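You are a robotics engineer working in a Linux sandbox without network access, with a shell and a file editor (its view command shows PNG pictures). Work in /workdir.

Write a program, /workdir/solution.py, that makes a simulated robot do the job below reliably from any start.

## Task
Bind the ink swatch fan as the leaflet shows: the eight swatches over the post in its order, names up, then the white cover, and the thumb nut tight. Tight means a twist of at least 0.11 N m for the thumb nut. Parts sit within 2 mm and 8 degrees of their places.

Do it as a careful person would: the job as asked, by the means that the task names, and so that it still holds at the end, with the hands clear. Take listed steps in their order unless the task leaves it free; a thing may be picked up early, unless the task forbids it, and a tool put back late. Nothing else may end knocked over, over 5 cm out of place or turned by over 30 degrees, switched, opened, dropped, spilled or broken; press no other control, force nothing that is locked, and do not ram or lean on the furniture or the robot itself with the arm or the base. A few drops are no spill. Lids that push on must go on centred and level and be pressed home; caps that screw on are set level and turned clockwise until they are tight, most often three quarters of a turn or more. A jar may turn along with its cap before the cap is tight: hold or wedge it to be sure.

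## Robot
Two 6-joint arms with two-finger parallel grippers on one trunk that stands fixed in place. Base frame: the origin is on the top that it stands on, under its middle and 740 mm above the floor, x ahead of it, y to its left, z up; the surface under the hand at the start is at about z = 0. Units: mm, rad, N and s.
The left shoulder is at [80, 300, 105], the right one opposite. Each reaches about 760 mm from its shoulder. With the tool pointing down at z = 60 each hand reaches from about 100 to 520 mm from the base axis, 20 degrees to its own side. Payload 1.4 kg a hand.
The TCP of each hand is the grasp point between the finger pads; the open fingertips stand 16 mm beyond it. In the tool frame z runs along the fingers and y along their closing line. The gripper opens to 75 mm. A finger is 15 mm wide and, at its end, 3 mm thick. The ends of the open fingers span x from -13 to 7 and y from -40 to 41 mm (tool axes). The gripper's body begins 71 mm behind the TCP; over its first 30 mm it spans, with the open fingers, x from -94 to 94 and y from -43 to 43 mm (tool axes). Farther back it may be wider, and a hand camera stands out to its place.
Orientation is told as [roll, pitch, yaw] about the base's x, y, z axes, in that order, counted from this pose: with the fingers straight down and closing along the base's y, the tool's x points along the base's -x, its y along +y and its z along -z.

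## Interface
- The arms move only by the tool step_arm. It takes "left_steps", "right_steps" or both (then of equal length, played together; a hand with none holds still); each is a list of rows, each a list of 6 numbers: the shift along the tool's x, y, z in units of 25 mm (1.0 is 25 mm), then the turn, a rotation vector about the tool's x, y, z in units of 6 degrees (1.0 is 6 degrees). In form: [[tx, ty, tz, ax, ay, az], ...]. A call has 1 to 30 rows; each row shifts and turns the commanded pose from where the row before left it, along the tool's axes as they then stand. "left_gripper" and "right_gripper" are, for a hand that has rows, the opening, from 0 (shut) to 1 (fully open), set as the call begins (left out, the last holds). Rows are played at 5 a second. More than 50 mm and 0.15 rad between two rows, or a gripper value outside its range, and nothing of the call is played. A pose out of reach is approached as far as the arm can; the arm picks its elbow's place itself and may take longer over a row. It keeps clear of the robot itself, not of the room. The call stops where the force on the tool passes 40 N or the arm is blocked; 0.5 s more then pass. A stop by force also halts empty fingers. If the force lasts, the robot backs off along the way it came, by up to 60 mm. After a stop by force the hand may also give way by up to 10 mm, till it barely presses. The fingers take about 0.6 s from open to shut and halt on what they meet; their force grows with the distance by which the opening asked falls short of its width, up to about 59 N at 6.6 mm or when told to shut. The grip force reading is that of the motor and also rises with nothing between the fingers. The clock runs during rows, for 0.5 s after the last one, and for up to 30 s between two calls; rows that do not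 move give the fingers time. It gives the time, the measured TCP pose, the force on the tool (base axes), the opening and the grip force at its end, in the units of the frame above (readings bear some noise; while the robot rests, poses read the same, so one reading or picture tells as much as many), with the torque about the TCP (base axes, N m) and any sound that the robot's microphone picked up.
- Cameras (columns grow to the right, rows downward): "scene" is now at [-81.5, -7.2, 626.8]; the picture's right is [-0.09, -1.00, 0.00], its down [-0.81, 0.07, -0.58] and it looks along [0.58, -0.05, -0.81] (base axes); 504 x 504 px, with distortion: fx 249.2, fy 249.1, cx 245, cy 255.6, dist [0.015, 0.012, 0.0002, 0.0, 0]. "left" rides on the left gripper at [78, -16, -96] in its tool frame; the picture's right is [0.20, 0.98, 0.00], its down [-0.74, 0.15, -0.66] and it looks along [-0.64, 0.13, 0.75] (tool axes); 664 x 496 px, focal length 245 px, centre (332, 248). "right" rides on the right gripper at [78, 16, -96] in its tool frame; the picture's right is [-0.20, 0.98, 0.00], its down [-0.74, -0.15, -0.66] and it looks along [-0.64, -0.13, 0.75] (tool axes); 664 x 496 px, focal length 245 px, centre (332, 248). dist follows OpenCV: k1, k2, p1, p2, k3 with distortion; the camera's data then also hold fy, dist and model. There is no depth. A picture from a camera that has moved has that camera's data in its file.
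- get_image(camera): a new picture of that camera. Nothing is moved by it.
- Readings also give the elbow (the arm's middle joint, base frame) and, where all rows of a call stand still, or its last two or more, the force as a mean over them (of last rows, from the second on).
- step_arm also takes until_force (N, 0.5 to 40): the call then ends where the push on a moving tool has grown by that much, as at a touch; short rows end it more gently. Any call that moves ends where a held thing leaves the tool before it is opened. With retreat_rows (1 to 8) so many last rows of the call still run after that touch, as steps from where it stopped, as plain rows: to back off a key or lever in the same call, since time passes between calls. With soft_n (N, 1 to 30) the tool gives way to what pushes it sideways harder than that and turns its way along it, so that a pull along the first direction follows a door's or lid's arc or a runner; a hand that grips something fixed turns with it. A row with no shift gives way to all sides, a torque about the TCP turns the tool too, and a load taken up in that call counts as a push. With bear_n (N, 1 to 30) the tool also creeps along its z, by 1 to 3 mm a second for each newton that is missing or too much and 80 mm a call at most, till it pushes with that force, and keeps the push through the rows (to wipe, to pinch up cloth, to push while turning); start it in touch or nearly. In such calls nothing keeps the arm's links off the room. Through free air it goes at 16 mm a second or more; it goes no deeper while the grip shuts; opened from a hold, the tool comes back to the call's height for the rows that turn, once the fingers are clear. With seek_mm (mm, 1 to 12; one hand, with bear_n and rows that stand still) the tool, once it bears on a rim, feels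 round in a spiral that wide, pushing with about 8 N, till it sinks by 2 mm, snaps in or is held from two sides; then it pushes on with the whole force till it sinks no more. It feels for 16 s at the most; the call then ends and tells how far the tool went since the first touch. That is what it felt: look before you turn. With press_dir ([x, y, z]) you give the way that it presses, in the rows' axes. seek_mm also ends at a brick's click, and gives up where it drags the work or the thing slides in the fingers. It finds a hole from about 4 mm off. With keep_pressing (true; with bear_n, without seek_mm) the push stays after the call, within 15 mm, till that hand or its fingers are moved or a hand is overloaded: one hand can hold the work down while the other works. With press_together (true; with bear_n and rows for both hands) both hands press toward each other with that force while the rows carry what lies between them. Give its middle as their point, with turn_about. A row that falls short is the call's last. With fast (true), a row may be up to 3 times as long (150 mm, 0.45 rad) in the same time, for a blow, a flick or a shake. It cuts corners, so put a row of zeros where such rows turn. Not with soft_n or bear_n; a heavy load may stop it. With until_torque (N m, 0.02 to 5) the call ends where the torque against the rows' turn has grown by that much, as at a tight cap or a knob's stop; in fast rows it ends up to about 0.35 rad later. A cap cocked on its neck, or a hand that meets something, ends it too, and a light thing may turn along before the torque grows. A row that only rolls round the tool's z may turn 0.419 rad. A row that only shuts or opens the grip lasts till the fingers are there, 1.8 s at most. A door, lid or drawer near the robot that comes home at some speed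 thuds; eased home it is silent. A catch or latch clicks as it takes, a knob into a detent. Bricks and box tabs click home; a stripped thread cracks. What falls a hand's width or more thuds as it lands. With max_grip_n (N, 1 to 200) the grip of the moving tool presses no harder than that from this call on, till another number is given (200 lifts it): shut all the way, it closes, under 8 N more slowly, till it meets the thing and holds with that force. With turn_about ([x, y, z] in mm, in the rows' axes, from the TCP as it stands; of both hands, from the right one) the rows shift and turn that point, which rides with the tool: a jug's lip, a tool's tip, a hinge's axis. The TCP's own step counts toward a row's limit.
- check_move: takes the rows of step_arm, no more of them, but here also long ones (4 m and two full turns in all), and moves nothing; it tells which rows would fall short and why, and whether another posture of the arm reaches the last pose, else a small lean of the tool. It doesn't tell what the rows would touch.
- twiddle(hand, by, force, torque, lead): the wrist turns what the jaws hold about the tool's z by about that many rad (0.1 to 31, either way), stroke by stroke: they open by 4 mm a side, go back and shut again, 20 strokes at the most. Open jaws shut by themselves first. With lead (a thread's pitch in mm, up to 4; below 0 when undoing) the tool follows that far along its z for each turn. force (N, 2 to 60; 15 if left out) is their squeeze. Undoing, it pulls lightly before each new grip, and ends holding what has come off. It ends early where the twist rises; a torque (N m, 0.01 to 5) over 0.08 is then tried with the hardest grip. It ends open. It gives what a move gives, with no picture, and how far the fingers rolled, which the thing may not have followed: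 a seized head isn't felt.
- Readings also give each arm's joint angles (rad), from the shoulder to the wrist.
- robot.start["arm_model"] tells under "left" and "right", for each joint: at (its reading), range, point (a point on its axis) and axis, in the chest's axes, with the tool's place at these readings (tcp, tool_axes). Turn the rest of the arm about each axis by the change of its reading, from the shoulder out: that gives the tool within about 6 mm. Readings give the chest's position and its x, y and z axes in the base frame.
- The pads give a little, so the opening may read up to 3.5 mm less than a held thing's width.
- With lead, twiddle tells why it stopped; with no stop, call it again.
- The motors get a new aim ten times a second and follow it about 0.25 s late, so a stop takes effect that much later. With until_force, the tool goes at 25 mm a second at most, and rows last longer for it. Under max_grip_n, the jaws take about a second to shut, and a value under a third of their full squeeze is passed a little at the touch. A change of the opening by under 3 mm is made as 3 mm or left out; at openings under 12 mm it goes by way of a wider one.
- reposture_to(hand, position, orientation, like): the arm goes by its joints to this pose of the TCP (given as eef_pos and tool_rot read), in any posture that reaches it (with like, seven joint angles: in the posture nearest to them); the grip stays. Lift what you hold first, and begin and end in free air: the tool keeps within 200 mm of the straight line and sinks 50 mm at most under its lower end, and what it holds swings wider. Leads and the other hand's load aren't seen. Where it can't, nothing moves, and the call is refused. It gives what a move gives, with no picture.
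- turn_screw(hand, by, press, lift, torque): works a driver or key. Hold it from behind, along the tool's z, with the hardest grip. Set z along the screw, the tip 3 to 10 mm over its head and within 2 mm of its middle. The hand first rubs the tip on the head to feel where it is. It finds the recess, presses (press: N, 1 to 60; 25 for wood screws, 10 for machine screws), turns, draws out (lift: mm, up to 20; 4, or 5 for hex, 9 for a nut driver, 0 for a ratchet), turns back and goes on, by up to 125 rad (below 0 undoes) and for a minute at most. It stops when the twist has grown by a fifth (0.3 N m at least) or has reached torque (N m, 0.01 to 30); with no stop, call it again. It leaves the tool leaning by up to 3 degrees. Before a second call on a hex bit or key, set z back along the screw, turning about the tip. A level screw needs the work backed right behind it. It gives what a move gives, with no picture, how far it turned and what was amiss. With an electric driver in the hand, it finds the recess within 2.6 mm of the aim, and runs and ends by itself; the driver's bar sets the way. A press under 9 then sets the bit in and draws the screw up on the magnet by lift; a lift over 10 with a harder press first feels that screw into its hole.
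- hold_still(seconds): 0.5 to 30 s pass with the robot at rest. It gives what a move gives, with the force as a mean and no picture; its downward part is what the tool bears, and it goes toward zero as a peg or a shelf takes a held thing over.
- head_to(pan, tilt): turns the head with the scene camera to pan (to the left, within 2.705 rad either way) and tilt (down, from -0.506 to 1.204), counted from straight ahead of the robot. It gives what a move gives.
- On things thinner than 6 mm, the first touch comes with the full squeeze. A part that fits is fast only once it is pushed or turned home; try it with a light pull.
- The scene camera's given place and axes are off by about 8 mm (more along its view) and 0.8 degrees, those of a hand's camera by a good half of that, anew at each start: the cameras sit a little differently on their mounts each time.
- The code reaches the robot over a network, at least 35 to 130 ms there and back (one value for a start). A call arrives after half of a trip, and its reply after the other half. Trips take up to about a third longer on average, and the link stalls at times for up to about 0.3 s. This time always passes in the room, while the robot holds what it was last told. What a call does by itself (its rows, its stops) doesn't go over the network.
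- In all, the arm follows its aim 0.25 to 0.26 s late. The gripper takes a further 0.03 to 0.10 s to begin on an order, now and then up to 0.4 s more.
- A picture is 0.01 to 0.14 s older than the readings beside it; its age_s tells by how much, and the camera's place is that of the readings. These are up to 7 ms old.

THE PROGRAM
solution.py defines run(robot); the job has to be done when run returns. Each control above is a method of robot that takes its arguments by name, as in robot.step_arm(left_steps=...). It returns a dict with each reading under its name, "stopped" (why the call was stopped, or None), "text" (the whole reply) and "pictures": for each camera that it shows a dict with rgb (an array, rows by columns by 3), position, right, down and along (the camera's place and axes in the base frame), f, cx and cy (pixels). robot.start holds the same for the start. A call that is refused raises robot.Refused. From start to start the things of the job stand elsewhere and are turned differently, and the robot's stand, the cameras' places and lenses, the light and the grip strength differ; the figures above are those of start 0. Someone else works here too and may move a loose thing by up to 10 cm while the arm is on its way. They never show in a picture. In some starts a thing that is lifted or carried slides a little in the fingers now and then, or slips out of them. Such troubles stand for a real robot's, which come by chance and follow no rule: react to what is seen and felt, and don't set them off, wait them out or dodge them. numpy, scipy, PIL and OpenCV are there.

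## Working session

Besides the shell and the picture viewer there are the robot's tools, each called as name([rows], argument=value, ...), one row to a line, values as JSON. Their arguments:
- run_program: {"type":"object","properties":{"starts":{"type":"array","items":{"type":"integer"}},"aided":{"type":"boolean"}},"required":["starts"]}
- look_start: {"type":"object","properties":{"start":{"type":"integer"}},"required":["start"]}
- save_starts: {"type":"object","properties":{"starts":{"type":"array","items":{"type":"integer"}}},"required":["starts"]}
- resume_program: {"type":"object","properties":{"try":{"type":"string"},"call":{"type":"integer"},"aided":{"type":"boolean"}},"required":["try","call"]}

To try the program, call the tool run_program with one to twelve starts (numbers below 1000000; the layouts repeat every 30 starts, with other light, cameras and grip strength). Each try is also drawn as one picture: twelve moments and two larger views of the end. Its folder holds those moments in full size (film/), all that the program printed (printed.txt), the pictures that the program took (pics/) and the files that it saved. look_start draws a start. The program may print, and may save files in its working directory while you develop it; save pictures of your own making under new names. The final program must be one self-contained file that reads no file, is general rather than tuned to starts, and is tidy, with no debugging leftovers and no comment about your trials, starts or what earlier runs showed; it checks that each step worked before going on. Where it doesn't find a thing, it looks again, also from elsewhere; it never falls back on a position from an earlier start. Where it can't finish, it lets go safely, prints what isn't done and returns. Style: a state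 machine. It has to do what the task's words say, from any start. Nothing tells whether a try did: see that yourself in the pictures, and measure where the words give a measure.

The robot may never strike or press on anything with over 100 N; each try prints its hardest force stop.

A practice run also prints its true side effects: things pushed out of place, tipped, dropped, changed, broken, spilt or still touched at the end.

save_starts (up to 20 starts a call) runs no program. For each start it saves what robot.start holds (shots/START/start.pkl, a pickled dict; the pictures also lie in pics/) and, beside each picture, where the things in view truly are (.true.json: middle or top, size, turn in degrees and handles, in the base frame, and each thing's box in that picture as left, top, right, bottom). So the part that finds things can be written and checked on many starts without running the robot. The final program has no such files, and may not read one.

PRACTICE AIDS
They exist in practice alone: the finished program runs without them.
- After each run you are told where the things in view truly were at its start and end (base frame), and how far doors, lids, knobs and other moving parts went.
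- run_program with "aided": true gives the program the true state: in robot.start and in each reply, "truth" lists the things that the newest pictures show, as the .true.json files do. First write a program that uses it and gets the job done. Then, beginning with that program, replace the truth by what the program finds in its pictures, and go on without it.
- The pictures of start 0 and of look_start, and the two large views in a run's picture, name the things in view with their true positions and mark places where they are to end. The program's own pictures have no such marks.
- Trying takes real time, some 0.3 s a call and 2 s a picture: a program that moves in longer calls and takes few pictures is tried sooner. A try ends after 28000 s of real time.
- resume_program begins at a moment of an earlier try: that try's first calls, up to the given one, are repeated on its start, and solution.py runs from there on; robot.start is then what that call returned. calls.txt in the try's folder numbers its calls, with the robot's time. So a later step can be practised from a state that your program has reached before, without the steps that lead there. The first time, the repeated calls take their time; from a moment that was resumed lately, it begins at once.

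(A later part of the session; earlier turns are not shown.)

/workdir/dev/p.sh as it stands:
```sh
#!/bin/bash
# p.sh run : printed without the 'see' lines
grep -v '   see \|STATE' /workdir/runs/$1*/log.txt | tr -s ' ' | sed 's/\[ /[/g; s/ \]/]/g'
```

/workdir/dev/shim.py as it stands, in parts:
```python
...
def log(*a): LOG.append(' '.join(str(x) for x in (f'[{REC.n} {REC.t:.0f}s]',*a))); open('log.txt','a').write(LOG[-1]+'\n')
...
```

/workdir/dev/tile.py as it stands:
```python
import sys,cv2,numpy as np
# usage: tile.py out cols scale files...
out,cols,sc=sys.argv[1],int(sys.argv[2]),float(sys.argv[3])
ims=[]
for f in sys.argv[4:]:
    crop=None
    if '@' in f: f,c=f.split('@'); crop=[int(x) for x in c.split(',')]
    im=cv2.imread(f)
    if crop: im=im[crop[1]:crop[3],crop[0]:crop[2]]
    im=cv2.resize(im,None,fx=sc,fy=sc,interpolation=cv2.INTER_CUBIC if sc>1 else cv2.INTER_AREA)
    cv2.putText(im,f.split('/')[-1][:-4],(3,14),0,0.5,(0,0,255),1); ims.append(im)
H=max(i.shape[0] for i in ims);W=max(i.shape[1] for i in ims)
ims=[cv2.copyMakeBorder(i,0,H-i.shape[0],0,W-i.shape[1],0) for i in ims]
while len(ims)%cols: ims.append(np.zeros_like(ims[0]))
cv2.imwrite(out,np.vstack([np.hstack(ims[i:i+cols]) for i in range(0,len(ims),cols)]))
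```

run_program(starts=[1,2,3,4,5,6,8,11,15,18,23,29])

```text
start 1: the program ran to its end; ended at 1115 s after 584 calls; force stops 0; side effects: none; picture: runs/022_start1/film.png
truly, at the start (base frame, mm): red swatch middle [202.0, 85.0, 20.0], turned 0.0 degrees; orange swatch middle [338.0, 85.0, 20.0], turned -180.0 degrees; yellow swatch middle [338.0, -235.0, 20.0], turned 0.0 degrees; green swatch middle [202.0, 225.0, 20.0], turned 0.0 degrees; blue swatch middle [202.0, -165.0, 20.0], turned -180.0 degrees; purple swatch middle [338.0, 225.0, 20.0], turned -180.0 degrees; brown swatch middle [338.0, -165.0, 20.0], turned 0.0 degrees; grey swatch middle [202.0, 155.0, 20.0], turned -180.0 degrees; fan front cover middle [338.0, 155.0, 21.0], turned 0.0 degrees; thumb nut middle [315.0, -317.0, 17.0], turned -15.0 degrees; leaflet middle [522.0, -28.0, 133.0], turned -90.0 degrees; fan back cover middle [270.0, -40.0, 32.0], turned -90.0 degrees; beige project board middle [270.0, -40.0, 23.0], turned -90.0 degrees; green t-shirt middle [471.0, 648.0, 34.0], its own corners (two of the hem, then the upper outer ends) [[439.0, 637.0, 13.0], [465.0, 630.0, 5.0], [529.0, 562.0, 5.0], [444.0, 748.0, 6.0]], the middle of its top edge [515.0, 665.0, 6.0], 21% lying open; shirt basket middle [470.0, 650.0, 43.0], turned -90.0 degrees
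truly, at the end (base frame, mm): red swatch middle [269.0, -40.0, 21.0], turned -90.0 degrees; orange swatch middle [269.0, -41.0, 23.0], turned -90.0 degrees; yellow swatch middle [269.0, -41.0, 25.0], turned -90.0 degrees; green swatch middle [270.0, -40.0, 27.0], turned -90.0 degrees; blue swatch middle [269.0, -41.0, 29.0], turned -90.0 degrees; purple swatch middle [269.0, -40.0, 30.0], turned -90.0 degrees; brown swatch middle [269.0, -40.0, 32.0], turned -90.0 degrees; grey swatch middle [270.0, -40.0, 34.0], turned -89.0 degrees; fan front cover middle [270.0, -40.0, 37.0], turned -90.0 degrees; thumb nut middle [283.0, -88.0, 45.0], turned 35.0 degrees; green t-shirt middle [471.0, 648.0, 34.0], its own corners (two of the hem, then the upper outer ends) [[439.0, 637.0, 13.0], [465.0, 630.0, 5.0], [529.0, 562.0, 5.0], [444.0, 748.0, 6.0]], the middle of its top edge [515.0, 665.0, 6.0], 21% lying open; shirt basket middle [470.0, 650.0, 43.0], turned -90.0 degrees; folded red t-shirt middle [45.0, 655.0, 31.0], turned -89.0 degrees; folded red t-shirt middle [55.0, 659.0, 10.0], turned -91.0 degrees; fan back cover middle [270.0, -40.0, 32.0], turned -90.0 degrees
thread: test drop
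pick: the red part isn't as it was in the fingers
lay_out: test drop
lay_out: test drop
lay_out: test drop
lay_out: test drop
pick: test drop
lower: the purple part isn't as it was in the fingers
lower: the purple part isn't as it was in the fingers
thread: test drop
lay_out: test drop
thread: test drop
thread: test drop
Not done: these parts are not on the post: nut
real 1815 cpu 84

start 2: the program ran to its end; ended at 834 s after 447 calls; force stops 0; side effects: none; picture: runs/022_start2/film.png
truly, at the start (base frame, mm): red swatch middle [252.0, 135.0, 20.0], turned 0.0 degrees; orange swatch middle [388.0, 135.0, 20.0], turned -180.0 degrees; yellow swatch middle [388.0, -185.0, 20.0], turned 0.0 degrees; green swatch middle [252.0, 275.0, 20.0], turned 0.0 degrees; blue swatch middle [252.0, -115.0, 20.0], turned -180.0 degrees; purple swatch middle [388.0, 275.0, 20.0], turned -180.0 degrees; brown swatch middle [388.0, -115.0, 20.0], turned 0.0 degrees; grey swatch middle [252.0, 205.0, 20.0], turned -180.0 degrees; fan front cover middle [388.0, 205.0, 21.0], turned 0.0 degrees; thumb nut middle [413.0, -233.0, 17.0], turned 114.0 degrees; fan back cover middle [320.0, 10.0, 32.0], turned -90.0 degrees; beige project board middle [320.0, 10.0, 23.0], turned -90.0 degrees; leaflet middle [580.0, 10.0, 133.0], turned -90.0 degrees; green t-shirt middle [521.0, 698.0, 34.0], its own corners (two of the hem, then the upper outer ends) [[489.0, 687.0, 13.0], [515.0, 680.0, 5.0], [579.0, 612.0, 5.0], [494.0, 798.0, 6.0]], the middle of its top edge [565.0, 715.0, 6.0], 21% lying open; shirt basket middle [520.0, 700.0, 43.0], turned -90.0 degrees
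truly, at the end (base frame, mm): red swatch middle [321.0, 10.0, 21.0], turned -89.0 degrees; orange swatch middle [321.0, 9.0, 23.0], turned -90.0 degrees; yellow swatch middle [321.0, 10.0, 25.0], turned -90.0 degrees; green swatch middle [321.0, 10.0, 27.0], turned -90.0 degrees; blue swatch middle [321.0, 10.0, 29.0], turned -90.0 degrees; purple swatch middle [321.0, 10.0, 31.0], turned -90.0 degrees; brown swatch middle [320.0, 10.0, 33.0], turned -91.0 degrees; grey swatch middle [239.0, 13.0, 11.0], turned -119.0 degrees; fan front cover middle [388.0, 205.0, 21.0], turned 0.0 degrees; fan back cover middle [320.0, 10.0, 32.0], turned -90.0 degrees; beige project board middle [320.0, 10.0, 23.0], turned -90.0 degrees; leaflet middle [580.0, 10.0, 133.0], turned -90.0 degrees
thread: test drop
pick: test drop
pick: test drop
lay_out: test drop
lay_out: test drop
thread: test drop
thread: test drop
thread: test drop
Not done: these parts are not on the post: grey, cover, nut
real 1369 cpu 71

start 3: the program ran to its end; ended at 868 s after 458 calls; force stops 1, the hardest at 40 N; side effects: none; picture: runs/022_start3/film.png
truly, at the start (base frame, mm): red swatch middle [252.0, 185.0, 20.0], turned 0.0 degrees; orange swatch middle [388.0, 185.0, 20.0], turned -180.0 degrees; yellow swatch middle [388.0, -135.0, 20.0], turned 0.0 degrees; green swatch middle [252.0, 325.0, 20.0], turned 0.0 degrees; blue swatch middle [252.0, -65.0, 20.0], turned -180.0 degrees; purple swatch middle [388.0, 325.0, 20.0], turned -180.0 degrees; brown swatch middle [388.0, -65.0, 20.0], turned 0.0 degrees; grey swatch middle [252.0, 255.0, 20.0], turned -180.0 degrees; fan front cover middle [388.0, 255.0, 21.0], turned 0.0 degrees; thumb nut middle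 [338.0, -221.0, 17.0], turned 64.0 degrees; fan back cover middle [320.0, 60.0, 32.0], turned -90.0 degrees; beige project board middle [320.0, 60.0, 23.0], turned -90.0 degrees; leaflet middle [581.0, 75.0, 133.0], turned -89.0 degrees
truly, at the end (base frame, mm): red swatch middle [324.0, 57.0, 21.0], turned -89.0 degrees; orange swatch middle [324.0, 56.0, 23.0], turned -89.0 degrees; yellow swatch middle [325.0, 56.0, 25.0], turned -89.0 degrees; green swatch middle [324.0, 57.0, 27.0], turned -89.0 degrees; blue swatch middle [324.0, 56.0, 29.0], turned -90.0 degrees; purple swatch middle [323.0, 56.0, 31.0], turned -90.0 degrees; brown swatch middle [324.0, 56.0, 33.0], turned -91.0 degrees; grey swatch middle [337.0, 55.0, 35.0], turned -109.0 degrees; fan front cover middle [391.0, 252.0, 21.0], turned 0.0 degrees; thumb nut middle [343.0, -224.0, 17.0], turned 64.0 degrees; leaflet middle [581.0, 75.0, 133.0], turned -89.0 degrees; fan back cover middle [324.0, 57.0, 32.0], turned -90.0 degrees; beige project board middle [324.0, 57.0, 23.0], turned -90.0 degrees; folded red t-shirt middle [95.0, 755.0, 31.0], turned -89.0 degrees
thread: test drop
lay_out: test drop
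pick: test drop
thread: test drop
thread: test drop
lay_out: test drop
thread: test drop
thread: test drop
locate: stopped in row 3 (right hand): the force on the tool passed its limit at 40 N (the readings are from after the stop); the commanded pose is now the measured one
Not done: these parts are not on the post: grey, cover, nut
real 1443 cpu 70

start 4: the program ran to its end; ended at 1320 s after 668 calls; force stops 0; side effects: none; picture: runs/022_start4/film.png
truly, at the start (base frame, mm): red swatch middle [252.0, 135.0, 20.0], turned 0.0 degrees; orange swatch middle [388.0, 135.0, 20.0], turned -180.0 degrees; yellow swatch middle [388.0, -185.0, 20.0], turned 0.0 degrees; green swatch middle [252.0, 275.0, 20.0], turned 0.0 degrees; blue swatch middle [252.0, -115.0, 20.0], turned -180.0 degrees; purple swatch middle [388.0, 275.0, 20.0], turned -180.0 degrees; brown swatch middle [388.0, -115.0, 20.0], turned 0.0 degrees; grey swatch middle [252.0, 205.0, 20.0], turned -180.0 degrees; fan front cover middle [388.0, 205.0, 21.0], turned 0.0 degrees; thumb nut middle [278.0, -284.0, 17.0], turned 54.0 degrees; fan back cover middle [320.0, 10.0, 32.0], turned -90.0 degrees; beige project board middle [320.0, 10.0, 23.0], turned -90.0 degrees; leaflet middle [583.0, -7.0, 133.0], turned -91.0 degrees; green t-shirt middle [521.0, 698.0, 34.0], its own corners (two of the hem, then the upper outer ends) [[489.0, 687.0, 13.0], [515.0, 680.0, 5.0], [579.0, 612.0, 5.0], [494.0, 798.0, 6.0]], the middle of its top edge [565.0, 715.0, 6.0], 21% lying open; shirt basket middle [520.0, 700.0, 43.0], turned -90.0 degrees
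truly, at the end (base frame, mm): red swatch middle [320.0, 10.0, 21.0], turned -90.0 degrees; orange swatch middle [320.0, 10.0, 23.0], turned -90.0 degrees; blue swatch middle [320.0, 10.0, 29.0], turned -90.0 degrees; purple swatch middle [320.0, 10.0, 31.0], turned -90.0 degrees; brown swatch middle [320.0, 10.0, 33.0], turned -90.0 degrees; grey swatch middle [320.0, 11.0, 35.0], turned -90.0 degrees; fan front cover middle [320.0, 11.0, 37.0], turned -90.0 degrees; thumb nut middle [320.0, 55.0, 45.0], turned -160.0 degrees; folded red t-shirt middle [95.0, 705.0, 31.0], turned -89.0 degrees; folded red t-shirt middle [105.0, 709.0, 10.0], turned -91.0 degrees; green t-shirt middle [521.0, 698.0, 34.0], its own corners (two of the hem, then the upper outer ends) [[489.0, 687.0, 13.0], [515.0, 680.0, 5.0], [579.0, 612.0, 5.0], [494.0, 798.0, 6.0]], the middle of its top edge [565.0, 715.0, 6.0], 21% lying open; shirt basket middle [520.0, 700.0, 43.0], turned -90.0 degrees
thread: test drop
lay_out: test drop
pick: test drop
thread: test drop
thread: test drop
lay_out: test drop
pick: test drop
thread: test drop
thread: test drop
pick: the nut part isn't as it was in the fingers
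lay_out: test drop
The fan is bound and its nut is tight.
real 2656 cpu 93

start 5: the program ran to its end; ended at 871 s after 441 calls; force stops 0; side effects: none; picture: runs/022_start5/film.png
truly, at the start (base frame, mm): red swatch middle [202.0, 185.0, 20.0], turned 0.0 degrees; orange swatch middle [338.0, 185.0, 20.0], turned -180.0 degrees; yellow swatch middle [338.0, -135.0, 20.0], turned 0.0 degrees; green swatch middle [202.0, 325.0, 20.0], turned 0.0 degrees; blue swatch middle [202.0, -65.0, 20.0], turned -180.0 degrees; purple swatch middle [338.0, 325.0, 20.0], turned -180.0 degrees; brown swatch middle [338.0, -65.0, 20.0], turned 0.0 degrees; grey swatch middle [202.0, 255.0, 20.0], turned -180.0 degrees; fan front cover middle [338.0, 255.0, 21.0], turned 0.0 degrees; thumb nut middle [238.0, -202.0, 17.0], turned -1.0 degrees; leaflet middle [530.0, 60.0, 133.0], turned -90.0 degrees; fan back cover middle [270.0, 60.0, 32.0], turned -90.0 degrees; beige project board middle [270.0, 60.0, 23.0], turned -90.0 degrees
truly, at the end (base frame, mm): red swatch middle [270.0, 60.0, 21.0], turned -90.0 degrees; orange swatch middle [271.0, 60.0, 23.0], turned -90.0 degrees; blue swatch middle [269.0, 60.0, 29.0], turned -90.0 degrees; purple swatch middle [270.0, 60.0, 31.0], turned -90.0 degrees; brown swatch middle [270.0, 62.0, 42.0], turned -90.0 degrees; grey swatch middle [202.0, 255.0, 20.0], turned 180.0 degrees; fan front cover middle [338.0, 255.0, 21.0], turned 0.0 degrees; thumb nut middle [238.0, -202.0, 17.0], turned -1.0 degrees; green t-shirt middle [471.0, 748.0, 34.0], its own corners (two of the hem, then the upper outer ends) [[439.0, 737.0, 13.0], [465.0, 730.0, 5.0], [529.0, 662.0, 5.0], [444.0, 848.0,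 6.0]], the middle of its top edge [515.0, 765.0, 6.0], 21% lying open; shirt basket middle [470.0, 750.0, 43.0], turned -90.0 degrees; fan back cover middle [270.0, 60.0, 32.0], turned -90.0 degrees; folded red t-shirt middle [45.0, 755.0, 31.0], turned -89.0 degrees; beige project board middle [270.0, 60.0, 23.0], turned -90.0 degrees; folded red t-shirt middle [55.0, 759.0, 10.0], turned -91.0 degrees
lay_out: test drop
pick: test drop
thread: test drop
lay_out: test drop
lay_out: test drop
lay_out: test drop
pick: stopped in row 4 (left hand): the held thing left the tool; the commanded pose is now the measured one
thread: test drop
Not done: these parts are not on the post: brown, grey, cover, nut
real 1445 cpu 72

start 6: the program ran to its end; ended at 990 s after 531 calls; force stops 0; side effects: none; picture: runs/022_start6/film.png
truly, at the start (base frame, mm): red swatch middle [302.0, 135.0, 20.0], turned 0.0 degrees; orange swatch middle [438.0, 135.0, 20.0], turned -180.0 degrees; yellow swatch middle [438.0, -185.0, 20.0], turned 0.0 degrees; green swatch middle [302.0, 275.0, 20.0], turned 0.0 degrees; blue swatch middle [302.0, -115.0, 20.0], turned -180.0 degrees; purple swatch middle [438.0, 275.0, 20.0], turned -180.0 degrees; brown swatch middle [438.0, -115.0, 20.0], turned 0.0 degrees; grey swatch middle [302.0, 205.0, 20.0], turned -180.0 degrees; fan front cover middle [438.0, 205.0, 21.0], turned 0.0 degrees; thumb nut middle [301.0, -27.0, 17.0], turned 52.0 degrees; fan back cover middle [370.0, 10.0, 32.0], turned -90.0 degrees; beige project board middle [370.0, 10.0, 23.0], turned -90.0 degrees; leaflet middle [633.0, 37.0, 133.0], turned -90.0 degrees; green t-shirt middle [571.0, 698.0, 34.0], its own corners (two of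 the hem, then the upper outer ends) [[539.0, 687.0, 13.0], [565.0, 680.0, 5.0], [629.0, 612.0, 5.0], [544.0, 798.0, 6.0]], the middle of its top edge [615.0, 715.0, 6.0], 21% lying open
truly, at the end (base frame, mm): red swatch middle [369.0, 10.0, 21.0], turned -90.0 degrees; orange swatch middle [369.0, 10.0, 23.0], turned -90.0 degrees; yellow swatch middle [370.0, 9.0, 25.0], turned -90.0 degrees; green swatch middle [370.0, 10.0, 27.0], turned -89.0 degrees; blue swatch middle [370.0, 10.0, 29.0], turned -89.0 degrees; purple swatch middle [369.0, 9.0, 31.0], turned -90.0 degrees; brown swatch middle [369.0, 10.0, 33.0], turned -90.0 degrees; grey swatch middle [370.0, 9.0, 35.0], turned -90.0 degrees; fan front cover middle [405.0, 60.0, 24.0], turned -75.0 degrees; thumb nut middle [301.0, -27.0, 17.0], turned 52.0 degrees; fan back cover middle [370.0, 10.0, 32.0], turned -90.0 degrees; beige project board middle [370.0, 10.0, 23.0], turned -90.0 degrees
thread: test drop
lay_out: test drop
thread: test drop
thread: test drop
pick: test drop
lay_out: test drop
thread: test drop
pick: test drop
thread: test drop
Not done: these parts are not on the post: cover, nut
real 1573 cpu 75

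start 8: the program ran to its end; ended at 814 s after 488 calls; force stops 0; side effects: none; picture: runs/022_start8/film.png
truly, at the start (base frame, mm): red swatch middle [202.0, 135.0, 20.0], turned 0.0 degrees; orange swatch middle [338.0, 135.0, 20.0], turned -180.0 degrees; yellow swatch middle [338.0, -185.0, 20.0], turned 0.0 degrees; green swatch middle [202.0, 275.0, 20.0], turned 0.0 degrees; blue swatch middle [202.0, -115.0, 20.0], turned -180.0 degrees; purple swatch middle [338.0, 275.0, 20.0], turned -180.0 degrees; brown swatch middle [338.0, -115.0, 20.0], turned 0.0 degrees; grey swatch middle [202.0, 205.0, 20.0], turned -180.0 degrees; fan front cover middle [338.0, 205.0, 21.0], turned 0.0 degrees; thumb nut middle [384.0, -261.0, 17.0], turned -170.0 degrees; leaflet middle [529.0, 21.0, 133.0], turned -89.0 degrees; fan back cover middle [270.0, 10.0, 32.0], turned -90.0 degrees; beige project board middle [270.0, 10.0, 23.0], turned -90.0 degrees; green t-shirt middle [471.0, 698.0, 34.0], its own corners (two of the hem, then the upper outer ends) [[439.0, 687.0, 13.0], [465.0, 680.0, 5.0], [529.0, 612.0, 5.0], [444.0, 798.0, 6.0]], the middle of its top edge [515.0, 715.0, 6.0], 21% lying open; shirt basket middle [470.0, 700.0, 43.0], turned -90.0 degrees
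truly, at the end (base frame, mm): red swatch middle [269.0, 10.0, 21.0], turned -90.0 degrees; orange swatch middle [270.0, 10.0, 23.0], turned -90.0 degrees; yellow swatch middle [270.0, 10.0, 25.0], turned -90.0 degrees; green swatch middle [270.0, 10.0, 27.0], turned -90.0 degrees; blue swatch middle [270.0, 10.0, 29.0], turned -90.0 degrees; purple swatch middle [270.0, 11.0, 30.0], turned -90.0 degrees; brown swatch middle [270.0, 11.0, 32.0], turned -90.0 degrees; grey swatch middle [270.0, 10.0, 34.0], turned -90.0 degrees; fan front cover middle [271.0, 8.0, 44.0], turned -90.0 degrees; fan back cover middle [270.0, 10.0, 32.0], turned -90.0 degrees; beige project board middle [270.0, 10.0, 23.0], turned -90.0 degrees; leaflet middle [529.0, 21.0, 133.0], turned -89.0 degrees
thread: test drop
pick: test drop
lay_out: test drop
lay_out: test drop
lay_out: test drop
lay_out: test drop
thread: test drop
lay_out: test drop
thread: test drop
search: stopped in row 10 (right hand): the arm was blocked (upper arm on the other arm); the commanded pose is now the measured one
Not done: these parts are not on the post: cover, nut
real 1343 cpu 65

start 11: the program ran to its end; ended at 422 s after 226 calls; force stops 0; side effects: none; picture: runs/022_start11/film.png
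truly, at the start (base frame, mm): red swatch middle [202.0, 35.0, 20.0], turned 0.0 degrees; orange swatch middle [338.0, 35.0, 20.0], turned -180.0 degrees; yellow swatch middle [338.0, -285.0, 20.0], turned 0.0 degrees; green swatch middle [202.0, 175.0, 20.0], turned 0.0 degrees; blue swatch middle [202.0, -215.0, 20.0], turned -180.0 degrees; purple swatch middle [338.0, 175.0, 20.0], turned -180.0 degrees; brown swatch middle [338.0, -215.0, 20.0], turned 0.0 degrees; grey swatch middle [202.0, 105.0, 20.0], turned -180.0 degrees; fan front cover middle [338.0, 105.0, 21.0], turned 0.0 degrees; thumb nut middle [378.0, -371.0, 17.0], turned -152.0 degrees; leaflet middle [528.0, -78.0, 133.0], turned -90.0 degrees; fan back cover middle [270.0, -90.0, 32.0], turned -90.0 degrees; beige project board middle [270.0, -90.0, 23.0], turned -90.0 degrees; green t-shirt middle [471.0, 598.0, 34.0], its own corners (two of the hem, then the upper outer ends) [[439.0, 587.0, 13.0], [465.0, 580.0, 5.0], [529.0, 512.0, 5.0], [444.0, 698.0, 6.0]], the middle of its top edge [515.0, 615.0, 6.0], 21% lying open; shirt basket middle [470.0, 600.0, 43.0], turned -90.0 degrees
truly, at the end (base frame, mm): red swatch middle [268.0, -92.0, 23.0], turned -88.0 degrees; orange swatch middle [268.0, -92.0, 25.0], turned -88.0 degrees; yellow swatch middle [268.0, -92.0, 27.0], turned -88.0 degrees; green swatch middle [285.0, -5.0, 17.0], turned -43.0 degrees; blue swatch middle [201.0, -217.0, 20.0], turned 180.0 degrees; purple swatch middle [337.0, 173.0, 20.0], turned -180.0 degrees; brown swatch middle [337.0, -217.0, 20.0], turned 0.0 degrees; grey swatch middle [201.0, 103.0, 20.0], turned -180.0 degrees; fan front cover middle [337.0, 103.0, 21.0], turned 0.0 degrees;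 thumb nut middle [377.0, -373.0, 17.0], turned -152.0 degrees; green t-shirt middle [471.0, 598.0, 34.0], its own corners (two of the hem, then the upper outer ends) [[439.0, 587.0, 13.0], [465.0, 580.0, 5.0], [529.0, 512.0, 5.0], [444.0, 698.0, 6.0]], the middle of its top edge [515.0, 615.0, 6.0], 21% lying open; shirt basket middle [470.0, 600.0, 43.0], turned -90.0 degrees; fan back cover middle [269.0, -91.0, 34.0], turned -88.0 degrees; beige project board middle [269.0, -91.0, 23.0], turned -90.0 degrees; folded red t-shirt middle [45.0, 605.0, 31.0], turned -89.0 degrees; folded red t-shirt middle [55.0, 609.0, 10.0], turned -91.0 degrees
pick: test drop
lay_out: test drop
thread: test drop
thread: test drop
pick: the green part isn't as it was in the fingers
pick: the green part isn't as it was in the fingers
pick: the green part isn't as it was in the fingers
Not done: these parts are not on the post: green, blue, purple, brown, grey, cover, nut
real 701 cpu 36

start 15: the program ran to its end; ended at 1172 s after 580 calls; force stops 1, the hardest at 40 N; side effects: none; picture: runs/022_start15/film.png
truly, at the start (base frame, mm): red swatch middle [252.0, 185.0, 20.0], turned 0.0 degrees; orange swatch middle [388.0, 185.0, 20.0], turned 180.0 degrees; yellow swatch middle [388.0, -135.0, 20.0], turned 0.0 degrees; green swatch middle [252.0, 325.0, 20.0], turned 0.0 degrees; blue swatch middle [252.0, -65.0, 20.0], turned 180.0 degrees; purple swatch middle [388.0, 325.0, 20.0], turned 180.0 degrees; brown swatch middle [388.0, -65.0, 20.0], turned 0.0 degrees; grey swatch middle [252.0, 255.0, 20.0], turned 180.0 degrees; fan front cover middle [388.0, 255.0, 21.0], turned 0.0 degrees; thumb nut middle [468.0, -182.0, 11.0], turned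 -52.0 degrees; fan back cover middle [320.0, 60.0, 32.0], turned -90.0 degrees; beige project board middle [320.0, 60.0, 23.0], turned -90.0 degrees; leaflet middle [580.0, 60.0, 133.0], turned -90.0 degrees
truly, at the end (base frame, mm): red swatch middle [368.0, 174.0, 21.0], turned -91.0 degrees; orange swatch middle [368.0, 174.0, 23.0], turned -90.0 degrees; yellow swatch middle [368.0, 173.0, 25.0], turned -90.0 degrees; green swatch middle [368.0, 173.0, 27.0], turned -90.0 degrees; blue swatch middle [368.0, 173.0, 29.0], turned -90.0 degrees; purple swatch middle [368.0, 174.0, 30.0], turned -90.0 degrees; brown swatch middle [367.0, 174.0, 32.0], turned -91.0 degrees; grey swatch middle [367.0, 173.0, 34.0], turned -92.0 degrees; fan front cover middle [372.0, 148.0, 37.0], turned -109.0 degrees; thumb nut middle [454.0, -517.0, 12.0], turned 130.0 degrees; fan back cover middle [368.0, 173.0, 32.0], turned -90.0 degrees; beige project board middle [368.0, 174.0, 23.0], turned -90.0 degrees; leaflet middle [605.0, -86.0, 133.0], turned -90.0 degrees
thread: test drop
thread: test drop
lay_out: test drop
pick: test drop
thread: test drop
thread: test drop
thread: test drop
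lay_out: test drop
thread: test drop
locate: stopped in row 2 (left hand): the force on the tool passed its limit at 40 N (the readings are from after the stop); the commanded pose is now the measured one
Not done: these parts are not on the post: cover, nut
real 1847 cpu 96

start 18: the program ran to its end; ended at 1086 s after 576 calls; force stops 0; side effects: none; picture: runs/022_start18/film.png
truly, at the start (base frame, mm): red swatch middle [302.0, 85.0, 20.0], turned 0.0 degrees; orange swatch middle [438.0, 85.0, 20.0], turned -180.0 degrees; yellow swatch middle [438.0, -235.0, 20.0], turned 0.0 degrees; green swatch middle [302.0, 225.0, 20.0], turned 0.0 degrees; blue swatch middle [302.0, -165.0, 20.0], turned -180.0 degrees; purple swatch middle [438.0, 225.0, 20.0], turned -180.0 degrees; brown swatch middle [438.0, -165.0, 20.0], turned 0.0 degrees; grey swatch middle [302.0, 155.0, 20.0], turned -180.0 degrees; fan front cover middle [438.0, 155.0, 21.0], turned 0.0 degrees; thumb nut middle [493.0, -286.0, 17.0], turned 135.0 degrees; fan back cover middle [370.0, -40.0, 32.0], turned -90.0 degrees; beige project board middle [370.0, -40.0, 23.0], turned -90.0 degrees; leaflet middle [625.0, -55.0, 133.0], turned -89.0 degrees; green t-shirt middle [571.0, 648.0, 34.0], its own corners (two of the hem, then the upper outer ends) [[539.0, 637.0, 13.0], [565.0, 630.0, 5.0], [629.0, 562.0, 5.0], [544.0, 748.0, 6.0]], the middle of its top edge [615.0, 665.0, 6.0], 21% lying open; shirt basket middle [570.0, 650.0, 43.0], turned -90.0 degrees; folded red t-shirt middle [145.0, 655.0, 31.0], turned -89.0 degrees
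truly, at the end (base frame, mm): red swatch middle [369.0, -39.0, 21.0], turned -90.0 degrees; orange swatch middle [370.0, -40.0, 23.0], turned -90.0 degrees; green swatch middle [370.0, -39.0, 27.0], turned -89.0 degrees; blue swatch middle [369.0, -39.0, 29.0], turned -90.0 degrees; purple swatch middle [370.0, -39.0, 30.0], turned -90.0 degrees; brown swatch middle [371.0, -39.0, 32.0], turned -90.0 degrees; grey swatch middle [369.0, -39.0, 34.0], turned -91.0 degrees; fan front cover middle [370.0, -39.0, 37.0], turned -90.0 degrees; thumb nut middle [503.0, -285.0, 17.0], turned 142.0 degrees; folded red t-shirt middle [145.0, 655.0, 31.0], turned -89.0 degrees; folded red t-shirt middle [155.0, 659.0, 10.0], turned -91.0 degrees; green t-shirt middle [571.0, 648.0, 34.0], its own corners (two of the hem, then the upper outer ends) [[539.0, 637.0, 13.0], [565.0, 630.0, 5.0], [629.0, 562.0, 5.0], [544.0, 748.0, 6.0]], the middle of its top edge [615.0, 665.0, 6.0], 21% lying open; shirt basket middle [570.0, 650.0, 43.0], turned -90.0 degrees; fan back cover middle [370.0, -40.0, 32.0], turned -90.0 degrees; beige project board middle [370.0, -40.0, 23.0], turned -90.0 degrees
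thread: test drop
lay_out: test drop
thread: test drop
thread: test drop
thread: test drop
lay_out: test drop
lay_out: test drop
lay_out: test drop
pick: test drop
Not done: these parts are not on the post: nut
real 2074 cpu 74

start 23: the program ran to its end; ended at 374 s after 205 calls; force stops 0; side effects: none; picture: runs/022_start23/film.png
truly, at the start (base frame, mm): red swatch middle [252.0, 135.0, 20.0], turned 0.0 degrees; orange swatch middle [388.0, 135.0, 20.0], turned -180.0 degrees; yellow swatch middle [388.0, -185.0, 20.0], turned 0.0 degrees; green swatch middle [252.0, 275.0, 20.0], turned 0.0 degrees; blue swatch middle [252.0, -115.0, 20.0], turned -180.0 degrees; purple swatch middle [388.0, 275.0, 20.0], turned -180.0 degrees; brown swatch middle [388.0, -115.0, 20.0], turned 0.0 degrees; grey swatch middle [252.0, 205.0, 20.0], turned -180.0 degrees; fan front cover middle [388.0, 205.0, 21.0], turned 0.0 degrees; thumb nut middle [351.0, -276.0, 17.0], turned -28.0 degrees; fan back cover middle [320.0, 10.0, 32.0], turned -90.0 degrees; beige project board middle [320.0, 10.0, 23.0], turned -90.0 degrees; leaflet middle [580.0, 10.0, 133.0], turned -90.0 degrees; green t-shirt middle [521.0, 698.0, 34.0], its own corners (two of the hem, then the upper outer ends) [[489.0, 687.0, 13.0], [515.0, 680.0, 5.0], [579.0, 612.0, 5.0], [494.0, 798.0, 6.0]], the middle of its top edge [565.0, 715.0, 6.0], 21% lying open; shirt basket middle [520.0, 700.0, 43.0], turned -90.0 degrees
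truly, at the end (base frame, mm): red swatch middle [318.0, 11.0, 21.0], turned -89.0 degrees; orange swatch middle [317.0, 11.0, 23.0], turned -89.0 degrees; yellow swatch middle [317.0, 10.0, 25.0], turned -89.0 degrees; green swatch middle [241.0, 252.0, 17.0], turned -7.0 degrees; blue swatch middle [250.0, -114.0, 20.0], turned -180.0 degrees; purple swatch middle [383.0, 277.0, 20.0], turned -180.0 degrees; brown swatch middle [386.0, -113.0, 20.0], turned 0.0 degrees; grey swatch middle [248.0, 206.0, 20.0], turned -180.0 degrees; fan front cover middle [384.0, 207.0, 21.0], turned 0.0 degrees; thumb nut middle [350.0, -275.0, 17.0], turned -27.0 degrees; folded red t-shirt middle [95.0, 705.0, 31.0], turned -89.0 degrees; folded red t-shirt middle [105.0, 709.0, 10.0], turned -91.0 degrees; green t-shirt middle [521.0, 698.0, 34.0], its own corners (two of the hem, then the upper outer ends) [[489.0, 687.0, 13.0], [515.0, 680.0, 5.0], [579.0, 612.0, 5.0], [494.0, 798.0, 6.0]], the middle of its top edge [565.0, 715.0, 6.0], 21% lying open; shirt basket middle [520.0, 700.0, 43.0], turned -90.0 degrees
thread: test drop
pick: the red part isn't as it was in the fingers
lay_out: stopped in row 9 (left hand): the held thing left the tool; the commanded pose is now the measured one
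lay_out: test drop
lay_out: test drop
lay_out: stopped in row 3 (left hand): the held thing left the tool; the commanded pose is now the measured one
Not done: these parts are not on the post: green, blue, purple, brown, grey, cover, nut
real 669 cpu 39

start 29: the program ran to its end; ended at 1128 s after 579 calls; force stops 0; side effects: none; picture: runs/022_start29/film.png
truly, at the start (base frame, mm): red swatch middle [202.0, 185.0, 20.0], turned 0.0 degrees; orange swatch middle [338.0, 185.0, 20.0], turned -180.0 degrees; yellow swatch middle [338.0, -135.0, 20.0], turned 0.0 degrees; green swatch middle [202.0, 325.0, 20.0], turned 0.0 degrees; blue swatch middle [202.0, -65.0, 20.0], turned -180.0 degrees; purple swatch middle [338.0, 325.0, 20.0], turned -180.0 degrees; brown swatch middle [338.0, -65.0, 20.0], turned 0.0 degrees; grey swatch middle [202.0, 255.0, 20.0], turned -180.0 degrees; fan front cover middle [338.0, 255.0, 21.0], turned 0.0 degrees; thumb nut middle [200.0, 28.0, 17.0], turned 144.0 degrees; leaflet middle [525.0, 80.0, 133.0], turned -89.0 degrees; fan back cover middle [270.0, 60.0, 32.0], turned -90.0 degrees; beige project board middle [270.0, 60.0, 23.0], turned -90.0 degrees
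truly, at the end (base frame, mm): red swatch middle [270.0, 59.0, 21.0], turned -91.0 degrees; orange swatch middle [270.0, 60.0, 23.0], turned -91.0 degrees; yellow swatch middle [270.0, 60.0, 25.0], turned -91.0 degrees; green swatch middle [270.0, 60.0, 27.0], turned -91.0 degrees; blue swatch middle [270.0, 60.0, 29.0], turned -91.0 degrees; purple swatch middle [270.0, 60.0, 31.0], turned -91.0 degrees; brown swatch middle [270.0, 60.0, 33.0], turned -91.0 degrees; grey swatch middle [271.0, 60.0, 35.0], turned -90.0 degrees; fan front cover middle [270.0, 60.0, 37.0], turned -91.0 degrees; thumb nut middle [270.0, 105.0, 45.0], turned 57.0 degrees; green t-shirt middle [471.0, 748.0, 34.0], its own corners (two of the hem, then the upper outer ends) [[439.0, 737.0, 13.0], [465.0, 730.0, 5.0], [529.0, 662.0, 5.0], [444.0, 848.0, 6.0]], the middle of its top edge [515.0, 765.0, 6.0], 21% lying open; shirt basket middle [470.0, 750.0, 43.0], turned -90.0 degrees; fan back cover middle [270.0, 60.0, 32.0], turned -90.0 degrees; folded red t-shirt middle [45.0, 755.0, 31.0], turned -89.0 degrees; beige project board middle [270.0, 60.0, 23.0], turned -90.0 degrees; folded red t-shirt middle [55.0, 759.0, 10.0], turned -91.0 degrees
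lay_out: test drop
lay_out: test drop
pick: test drop
lay_out: test drop
thread: test drop
lay_out: test drop
thread: test drop
lay_out: test drop
thread: test drop
thread: test drop
The fan is bound and its nut is tight.
real 2557 cpu 85
```

```bash
cd /workdir && cat > dev/f.sh <<'EOF'
#!/bin/bash
# log from the last DROP/STOPPED on, without see/STATE lines; args: run lines width
L=/workdir/runs/$1/log.txt; n=$(grep -n -E " DROP |left the tool" $L | grep -v PRINT | tail -1 | cut -d: -f1)
tail -n +$n $L | grep -v -E " see | STATE | TEXT " | sed -E 's/ +/ /g; s/\[ /[/g; s/ \]/]/g' | cut -c1-${3:-130} | head -${2:-25}
EOF
chmod +x dev/f.sh; for s in 1 2 3 5 6; do echo "== $s"; dev/f.sh 022_start$s 16; done
```

```text
== 1
[477 876s] DROP nut [12.81 -48.4 79.02] 39
[479 879s] PRINT thread: test drop
[484 887s] find nut 0.56 [306.9 -85.82]
[486 892s] refit nut 54 62 0.87 True [-16.4 4.1 26.9 0.7 2.4 0.5]
[486 892s] brass 0.14 437 [299.94 -74.5 17.55]
[488 897s] refit nut 13 13 0.33 False [-15.5 22.1 0. -0. 0. 2.]
[488 897s] brass 0.14 361 [289.68 -69.61 24.05]
[490 903s] refit nut 52 62 0.84 True [-15.6 3.6 25.3 -1.9 -0.2 0.4]
[490 903s] brass 0.22 432 [299.62 -86.73 15.71]
[492 908s] find nut 0.03 [422.9 -243.82]
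[494 912s] find nut 0.31 [306.9 -53.82]
[496 916s] refit nut 57 62 0.92 True [-16.6 -28.2 28.3 0.3 3.5 1.4]
[496 916s] brass 0.08 435 [301.55 -79.3 10.4]
[498 921s] refit nut 11 14 0.28 False [-15.8 -16.2 -0. 0. -0. 1.2]
[498 921s] brass 0.04 392 [287.5 -69.73 9.28]
[500 928s] refit nut 3 34 0.07 False [1.2 2.5 -0. -0. 0. 0.]
== 2
[357 625s] DROP grey [-80.8 1.75 33.67] 61
[359 629s] PRINT thread: test drop
[364 639s] find grey 0.58 [230.35 11.61]
[366 645s] refit grey 88 94 0.94 True [6.4 0.1 -8.3 -0.9 -2.5 1.7]
[372 662s] find grey 0.46 [486.35 83.61]
[374 668s] refit grey 60 96 0.62 True [3.1 -3.3 -0. -0. 0. 0.7]
[376 674s] refit cover 47 84 0.56 False [4.5 8.7 -8.2 -0. 0. -0.2]
[376 674s] refit grey 90 90 1.0 True [0.1 -0.5 1. 0.5 0. 0.1]
[378 680s] refit grey 52 83 0.6 True [8.3 18.1 -7.7 10.9 6.3 3.3]
[380 686s] find grey 0.39 [484.35 159.61]
[380 686s] find cover 0.84 [382.35 205.61]
[382 692s] refit cover 35 48 0.47 False [-6.9 -12.6 1.1 -5. 5.6 3.6]
[382 692s] refit grey 52 66 0.79 True [4.4 1.3 -3. 8.2 8.9 7.3]
[384 697s] refit cover 25 63 0.4 False [4.6 0.2 -10.5 -10.9 -6.3 -3.8]
[386 703s] refit cover 35 74 0.41 False [-2.1 6.6 8.7 -10.9 -6.3 -3.4]
[386 703s] refit grey 34 52 0.65 True [6.3 3.1 2.7 4.1 -5.3 -3.9]
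== 3
[360 646s] DROP grey [2.97 0.31 70.03] 90
[362 650s] PRINT thread: test drop
[366 654s] accept 48 110 0.8541666666666666 True [0.98 0.59 0.] [-0. 0. -2.41]
[368 660s] accept 30 102 0.7333333333333333 False [-1.9 -0.13 -0.] [-0. -0. 1.55]
[370 666s] accept 57 110 1.0 True [1.33 0.06 0.] [-0. 0. -2.32]
[372 672s] find grey 0.76 [346.5 48.96]
[378 689s] refit grey 38 38 0.95 False [-13.8 -8.9 5.7 -0.4 1.7 5.7]
[380 695s] find grey 0.45 [498.5 130.96]
[382 700s] refit grey 48 89 0.54 False [15.9 -0.3 -19.2 0. -0. 0.9]
[384 705s] refit grey 39 67 0.43 False [0. -0.6 -0. -0. 0. 1.2]
[386 712s] refit grey 52 96 0.39 False [8.7 -4.8 -0. -0. 0. 1.]
[388 718s] find grey 0.39 [500.5 -87.04]
[390 723s] refit grey 51 96 0.53 False [6.3 87.3 -5.2 -3.2 -0.3 -1.2]
[392 728s] refit grey 57 96 0.43 False [8.3 88.8 -8.2 1.3 7. 1.8]
[394 735s] refit grey 45 96 0.35 False [12.6 -6.8 -9.2 -0. 0. 1.]
[396 739s] find grey 0.39 [500.5 32.96]
== 5
[329 594s] DROP brown [-0.82 0.09 61.6] 91
[331 598s] PRINT thread: test drop
[335 602s] accept 61 110 0.8229166666666666 True [-0.57 1.81 0.] [-0. -0. 0.06]
[337 608s] accept 24 103 0.7045454545454546 False [-1.59 2.19 -0.] [-0. -0. 2.27]
[339 615s] accept 48 110 0.9791666666666666 True [-0.28 -1.86 0.] [0. -0. -0.01]
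[341 620s] find brown 0.36 [288.31 65.29]
[343 626s] refit brown 47 52 0.9 True [-2.6 -5.5 3.6 9.3 -1.6 0.5]
[347 638s] refit brown 39 42 0.93 False [-5.3 3.2 -3.6 -9.2 1.6 -1.3]
[349 643s] find brown 0.08 [12.31 -372.71]
[351 648s] find brown 0.12 [304.31 -328.71]
[353 652s] find brown 0.47 [280.31 111.29]
[360 672s] refit brown 32 63 0.51 False [2.3 -3.2 -9.2 -0. -0. 5.2]
[362 678s] find brown 0.08 [12.31 -340.71]
[364 682s] find brown 0.12 [304.31 -328.71]
[366 686s] find brown 0.15 [448.31 51.29]
[368 690s] find brown 0.1 [404.31 15.29]
== 6
[377 705s] DROP cover [24.41 43.73 71.88] 113
[379 709s] PRINT thread: test drop
[383 712s] accept 58 71 1.0 True [-0.4 0.35 -0.] [0. 0. -0.24]
[387 725s] accept 71 110 1.0 True [-0.34 -1.08 -0.] [-0. 0. -0.27]
[391 739s] accept 92 110 1.0 True [-0.1 -0.19 -0.01] [0. 0. -0.33]
[393 745s] find cover 0.4 [150.73 -428.45]
[401 764s] find cover 0.38 [542.73 99.55]
[403 770s] refit cover 53 96 0.55 False [6.9 -3.4 -7.9 0.2 1.4 0.3]
[405 775s] refit cover 49 93 0.48 False [15.3 6.6 -19.2 -0. 0. 0.2]
[407 782s] refit cover 41 81 0.43 False [11.1 6.3 -9.2 0. 0. 0.2]
[409 787s] find cover 0.32 [104.73 -404.45]
[419 812s] find cover 0.25 [542.73 209.55]
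[421 817s] find cover 0.33 [530.73 -124.45]
[423 821s] refit cover 52 96 0.54 False [11.2 87.6 2.3 -3.5 -3.5 -2.7]
[425 826s] refit cover 54 96 0.56 False [3.8 82.7 11.2 -9.9 2.5 -8.7]
[427 833s] refit cover 40 96 0.31 False [21.8 -2. -9.2 -0. -0. 0.]
```

```bash
cd /workdir && for s in 8 11 15 23; do echo "== $s"; dev/f.sh 022_start$s 22; done; echo == 18; dev/p.sh 022_start18 | tail -32 | cut -c1-140 | head -16
```

```text
== 8
[335 620s] DROP cover [0.97 -2.14 66.99] 89
[337 624s] PRINT thread: test drop
[341 628s] accept 50 110 1.0 False [0.36 1.62 -0.] [-0. 0. 0.11]
[343 634s] accept 41 99 1.0 False [-0.3 -1.54 -0.] [-0. 0. 1.49]
[345 640s] accept 50 110 1.0 False [0.16 0.24 0.] [-0. -0. 0.39]
[347 646s] find nut 0.65 [382.66 -255.43]
[347 646s] find cover 0.4 [146.66 -405.43]
[353 658s] refit cover 3 96 0.03 False [-1.7 0. -9.2 -0. 0. -8.8]
[361 672s] find nut 0.62 [382.66 -255.43]
[361 672s] find cover 0.45 [98.66 -121.43]
[364 675s] refit cover 14 55 0.25 False [2.9 -0.5 -1.3 -1.9 -2.3 1.6]
[368 684s] refit cover 7 74 0.09 False [7. 1.7 2.4 -1.1 -1.8 5.4]
[372 690s] refit cover 8 96 0.08 False [3.5 3.2 0. 0. -0. 1.5]
[376 696s] find nut 0.66 [382.66 -255.43]
[376 696s] find cover 0.45 [102.66 -81.43]
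[381 706s] refit cover 7 96 0.07 False [7.7 -3.4 -9.2 -0. 0. 0.3]
[385 710s] refit cover 13 91 0.14 False [7. -6.1 7.4 1. 8.8 -1.6]
[389 716s] refit cover 42 84 0.27 False [42.9 91.8 19.8 5. 10.6 -76.9]
[393 723s] find nut 0.6 [382.66 -255.43]
[393 723s] find cover 0.47 [110.66 -41.43]
[398 732s] refit cover 11 96 0.11 False [5.3 0.8 -0. -0. -0. -7.8]
[402 737s] refit cover 14 92 0.15 False [5.3 2.3 -0.3 -3.2 2. 5.9]
== 11
[179 334s] DROP green [-11.85 78.67 76.34] 118
[181 338s] PRINT thread: test drop
[186 346s] find green 0.39 [282.74 -8.7]
[188 351s] refit green 90 96 0.94 True [-1. -5.1 -1.8 -13.3 12.8 1.9]
[188 351s] drag None
[190 354s] refit green 105 110 0.95 True [0. 0.1 1.1 -0.4 1.5 -0.]
[190 354s] plan green left 0 -20 7.0 (array([186.74, -100.49, 12.]), 60)
[196 365s] grip 1 0.0 45.1 [-1.4 -1.7 2.2 -0.4 0.6 0.3]
[196 365s] PRINT pick: the green part isn't as it was in the fingers
[201 372s] find green 0.4 [284.74 -10.7]
[203 378s] refit green 92 96 0.96 True [-2.6 -2.9 -1.5 -13.3 13.2 1.]
[203 378s] drag None
[205 381s] refit green 104 110 0.95 True [0.3 -0. 0.2 -0.1 0.4 -0.1]
[205 381s] plan green left 0 -20 7.0 (array([186.74, -100.49, 12.]), 60)
[211 392s] grip 1 0.0 42.0 [-1.7 -1.2 2. -0.6 0.3 0.2]
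[211 392s] PRINT pick: the green part isn't as it was in the fingers
[216 400s] find green 0.4 [282.74 -8.7]
[218 405s] refit green 92 95 0.97 True [-0.1 -4.5 -2. -12.7 12.4 2.1]
[218 405s] plan green left -15 -20 7.0 (array([186.74, -100.49, 12.]), 90)
[224 417s] grip 1 0.0 45.8 [1.8 -2.3 3.2 -0.6 -0.5 0.6]
[224 417s] PRINT pick: the green part isn't as it was in the fingers
[226 422s] PRINT Not done: these parts are not on the post: green, blue, purple, brown, grey, cover, nut
== 15
[470 918s] DROP cover [4.47 -1.38 69.03] 90
[472 922s] PRINT thread: test drop
[476 926s] accept 45 110 1.0 False [1.67 1.44 -0.] [-0. -0. -1.76]
[478 932s] accept 30 98 0.9767441860465116 False [-0.63 -1.42 -0.] [-0. -0. 1.48]
[480 938s] accept 47 110 1.0 False [1.79 0.13 0.] [-0. -0. -1.95]
[482 944s] find nut 0.56 [473.18 -179.72]
[482 944s] find cover 0.39 [501.18 132.28]
[484 950s] refit cover 52 80 0.65 True [3.8 -2.7 1.3 1.4 -7.9 1.7]
[486 955s] refit cover 40 66 0.48 False [0.7 0.1 -2.3 4.2 -3.1 2.2]
[488 962s] refit cover 61 96 0.52 False [6.7 -0.3 -1.3 -1.4 7.9 -1.4]
[490 967s] find nut 0.55 [473.18 -179.72]
[490 967s] find cover 0.39 [375.18 60.28]
[492 974s] refit cover 23 41 0.5 False [-15.4 0.5 -13.8 -0.7 24.9 -0.4]
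[494 979s] refit cover 42 43 0.98 True [-30.4 -8.1 -3.5 4.5 3.8 -2.1]
[498 991s] find nut 0.55 [473.18 -177.72]
[498 991s] find cover 0.33 [149.18 -369.72]
[507 1006s] find nut 0.58 [473.18 -177.72]
[507 1006s] find cover 0.44 [335.18 -273.72]
[511 1016s] refit cover 59 83 0.51 False [-19.9 40.1 13.1 -17.1 -1.7 -4.9]
[513 1021s] refit cover 21 96 0.22 False [0.5 -3. -19.2 0. -0. -2.2]
[515 1028s] refit nut 29 62 0.47 False [3. -4.6 -2.6 -2.3 16.3 -1.]
[515 1028s] refit cover 46 79 0.39 False [-24.2 45. -1. -0.7 0.4 -4.8]
== 23
[172 318s] STOPPED step_arm stopped in row 3 (left hand): the held thing left the tool; the commanded pose is now the measured one
[172 318s] PRINT lay_out: stopped in row 3 (left hand): the held thing left the tool; the commanded pose is now the measured one
[177 324s] find green 0.76 [237.83 254.45]
[179 329s] refit green 96 96 1.0 True [3.4 0.9 -3.9 13.1 -0.7 2.1]
[179 329s] drag None
[181 332s] refit green 108 110 0.98 True [-0.2 -0. 0.2 0.4 0. 0.]
[181 332s] drag None
[183 335s] refit green 107 110 0.97 True [-0. -0. -0. 0.1 0. -0.]
[183 335s] drag None
[185 338s] refit green 105 110 0.95 True [-0.2 -0.1 0.3 0.4 0. 0.1]
[185 338s] drag ('left', array([240.8 , 255.27, 33.79]), array([206.11, 259.93, 33.79]))
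[190 349s] dragged [24.44 -6.26 3.72] [4.0, -3.5, 4.4]
[193 354s] refit green 99 110 0.9 True [8.8 1.8 -0.9 0.5 -0.3 -0.1]
[193 354s] drag None
[195 358s] refit green 106 110 0.96 True [-0.1 0.1 0.1 -0.7 0. 0.]
[195 358s] drag None
[197 361s] refit green 108 110 0.98 True [-0.1 -0. 0.2 0.3 0. 0.]
[197 361s] drag None
[199 364s] refit green 110 110 1.0 True [0. 0.1 -0. 0.1 0. -0.1]
[199 364s] drag None
[201 367s] refit green 104 110 0.95 True [0.1 0. -0.2 0.1 -0.1 0.]
[201 367s] drag None
== 18
[494 941s] refit nut 53 62 0.83 True [1.1 -27.8 -0. 0. 0. -0.6]
[494 941s] drag ('right', array([494.14, -292.6 , 40.27]), array([459.14, -292.03, 40.27]))
[499 952s] dragged [5.23 -1.47 -5.32] [8.7, 1.1, -0.3]
[502 955s] refit nut 52 62 0.83 True [29.6 0.8 -0. 0. 0. 0.]
[502 955s] drag ('right', array([494.25, -292.54, 40.27]), array([463.67, -309.56, 40.27]))
[507 966s] dragged [3.7 3.32 -7.44] [3.7, 0.5, 0.2]
[510 969s] refit nut 58 62 0.94 True [27.5 13. 0. -0. 0. 3.7]
[510 969s] drag ('right', array([491.45, -293.44, 40.39]), array([507.44, -262.3 , 40.39]))
[515 980s] dragged [1.01 -4.9 0.51] [-3.4, 0.0, -0.4]
[518 984s] refit nut 56 62 0.9 True [-14.6 -26. 0. 0. 0. 3.3]
[518 984s] drag ('right', array([497.7 , -293.16, 40.27]), array([483.51, -325.15, 40.27]))
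[523 995s] dragged [0.83 1.12 -5.29] [3.5, 0.5, 0.8]
[526 998s] refit nut 54 62 0.87 True [13.2 31. -0. 0. -0. -0.3]
[526 998s] drag ('right', array([497.79, -293.17, 40.27]), array([465.89, -278.78, 40.27]))
[531 1008s] dragged [2.51 -3.54 -7.21] [1.6, -0.4, -0.2]
[534 1012s] refit nut 58 62 0.94 True [29.7 -11.2 0. -0. 0. -0.5]
```

```bash
cd /workdir && python3 dev/tile.py view/t.png 3 0.36 runs/022_start3/o/{366,368,370,374,376,378}.jpg runs/022_start5/o/{335,337,339,343,345,347}.jpg runs/022_start6/o/{383,387,391}.jpg  runs/022_start8/o/{341,343,345}.jpg runs/022_start15/o/{476,478,480,492,494,496}.jpg
```

```text
(no output)
```

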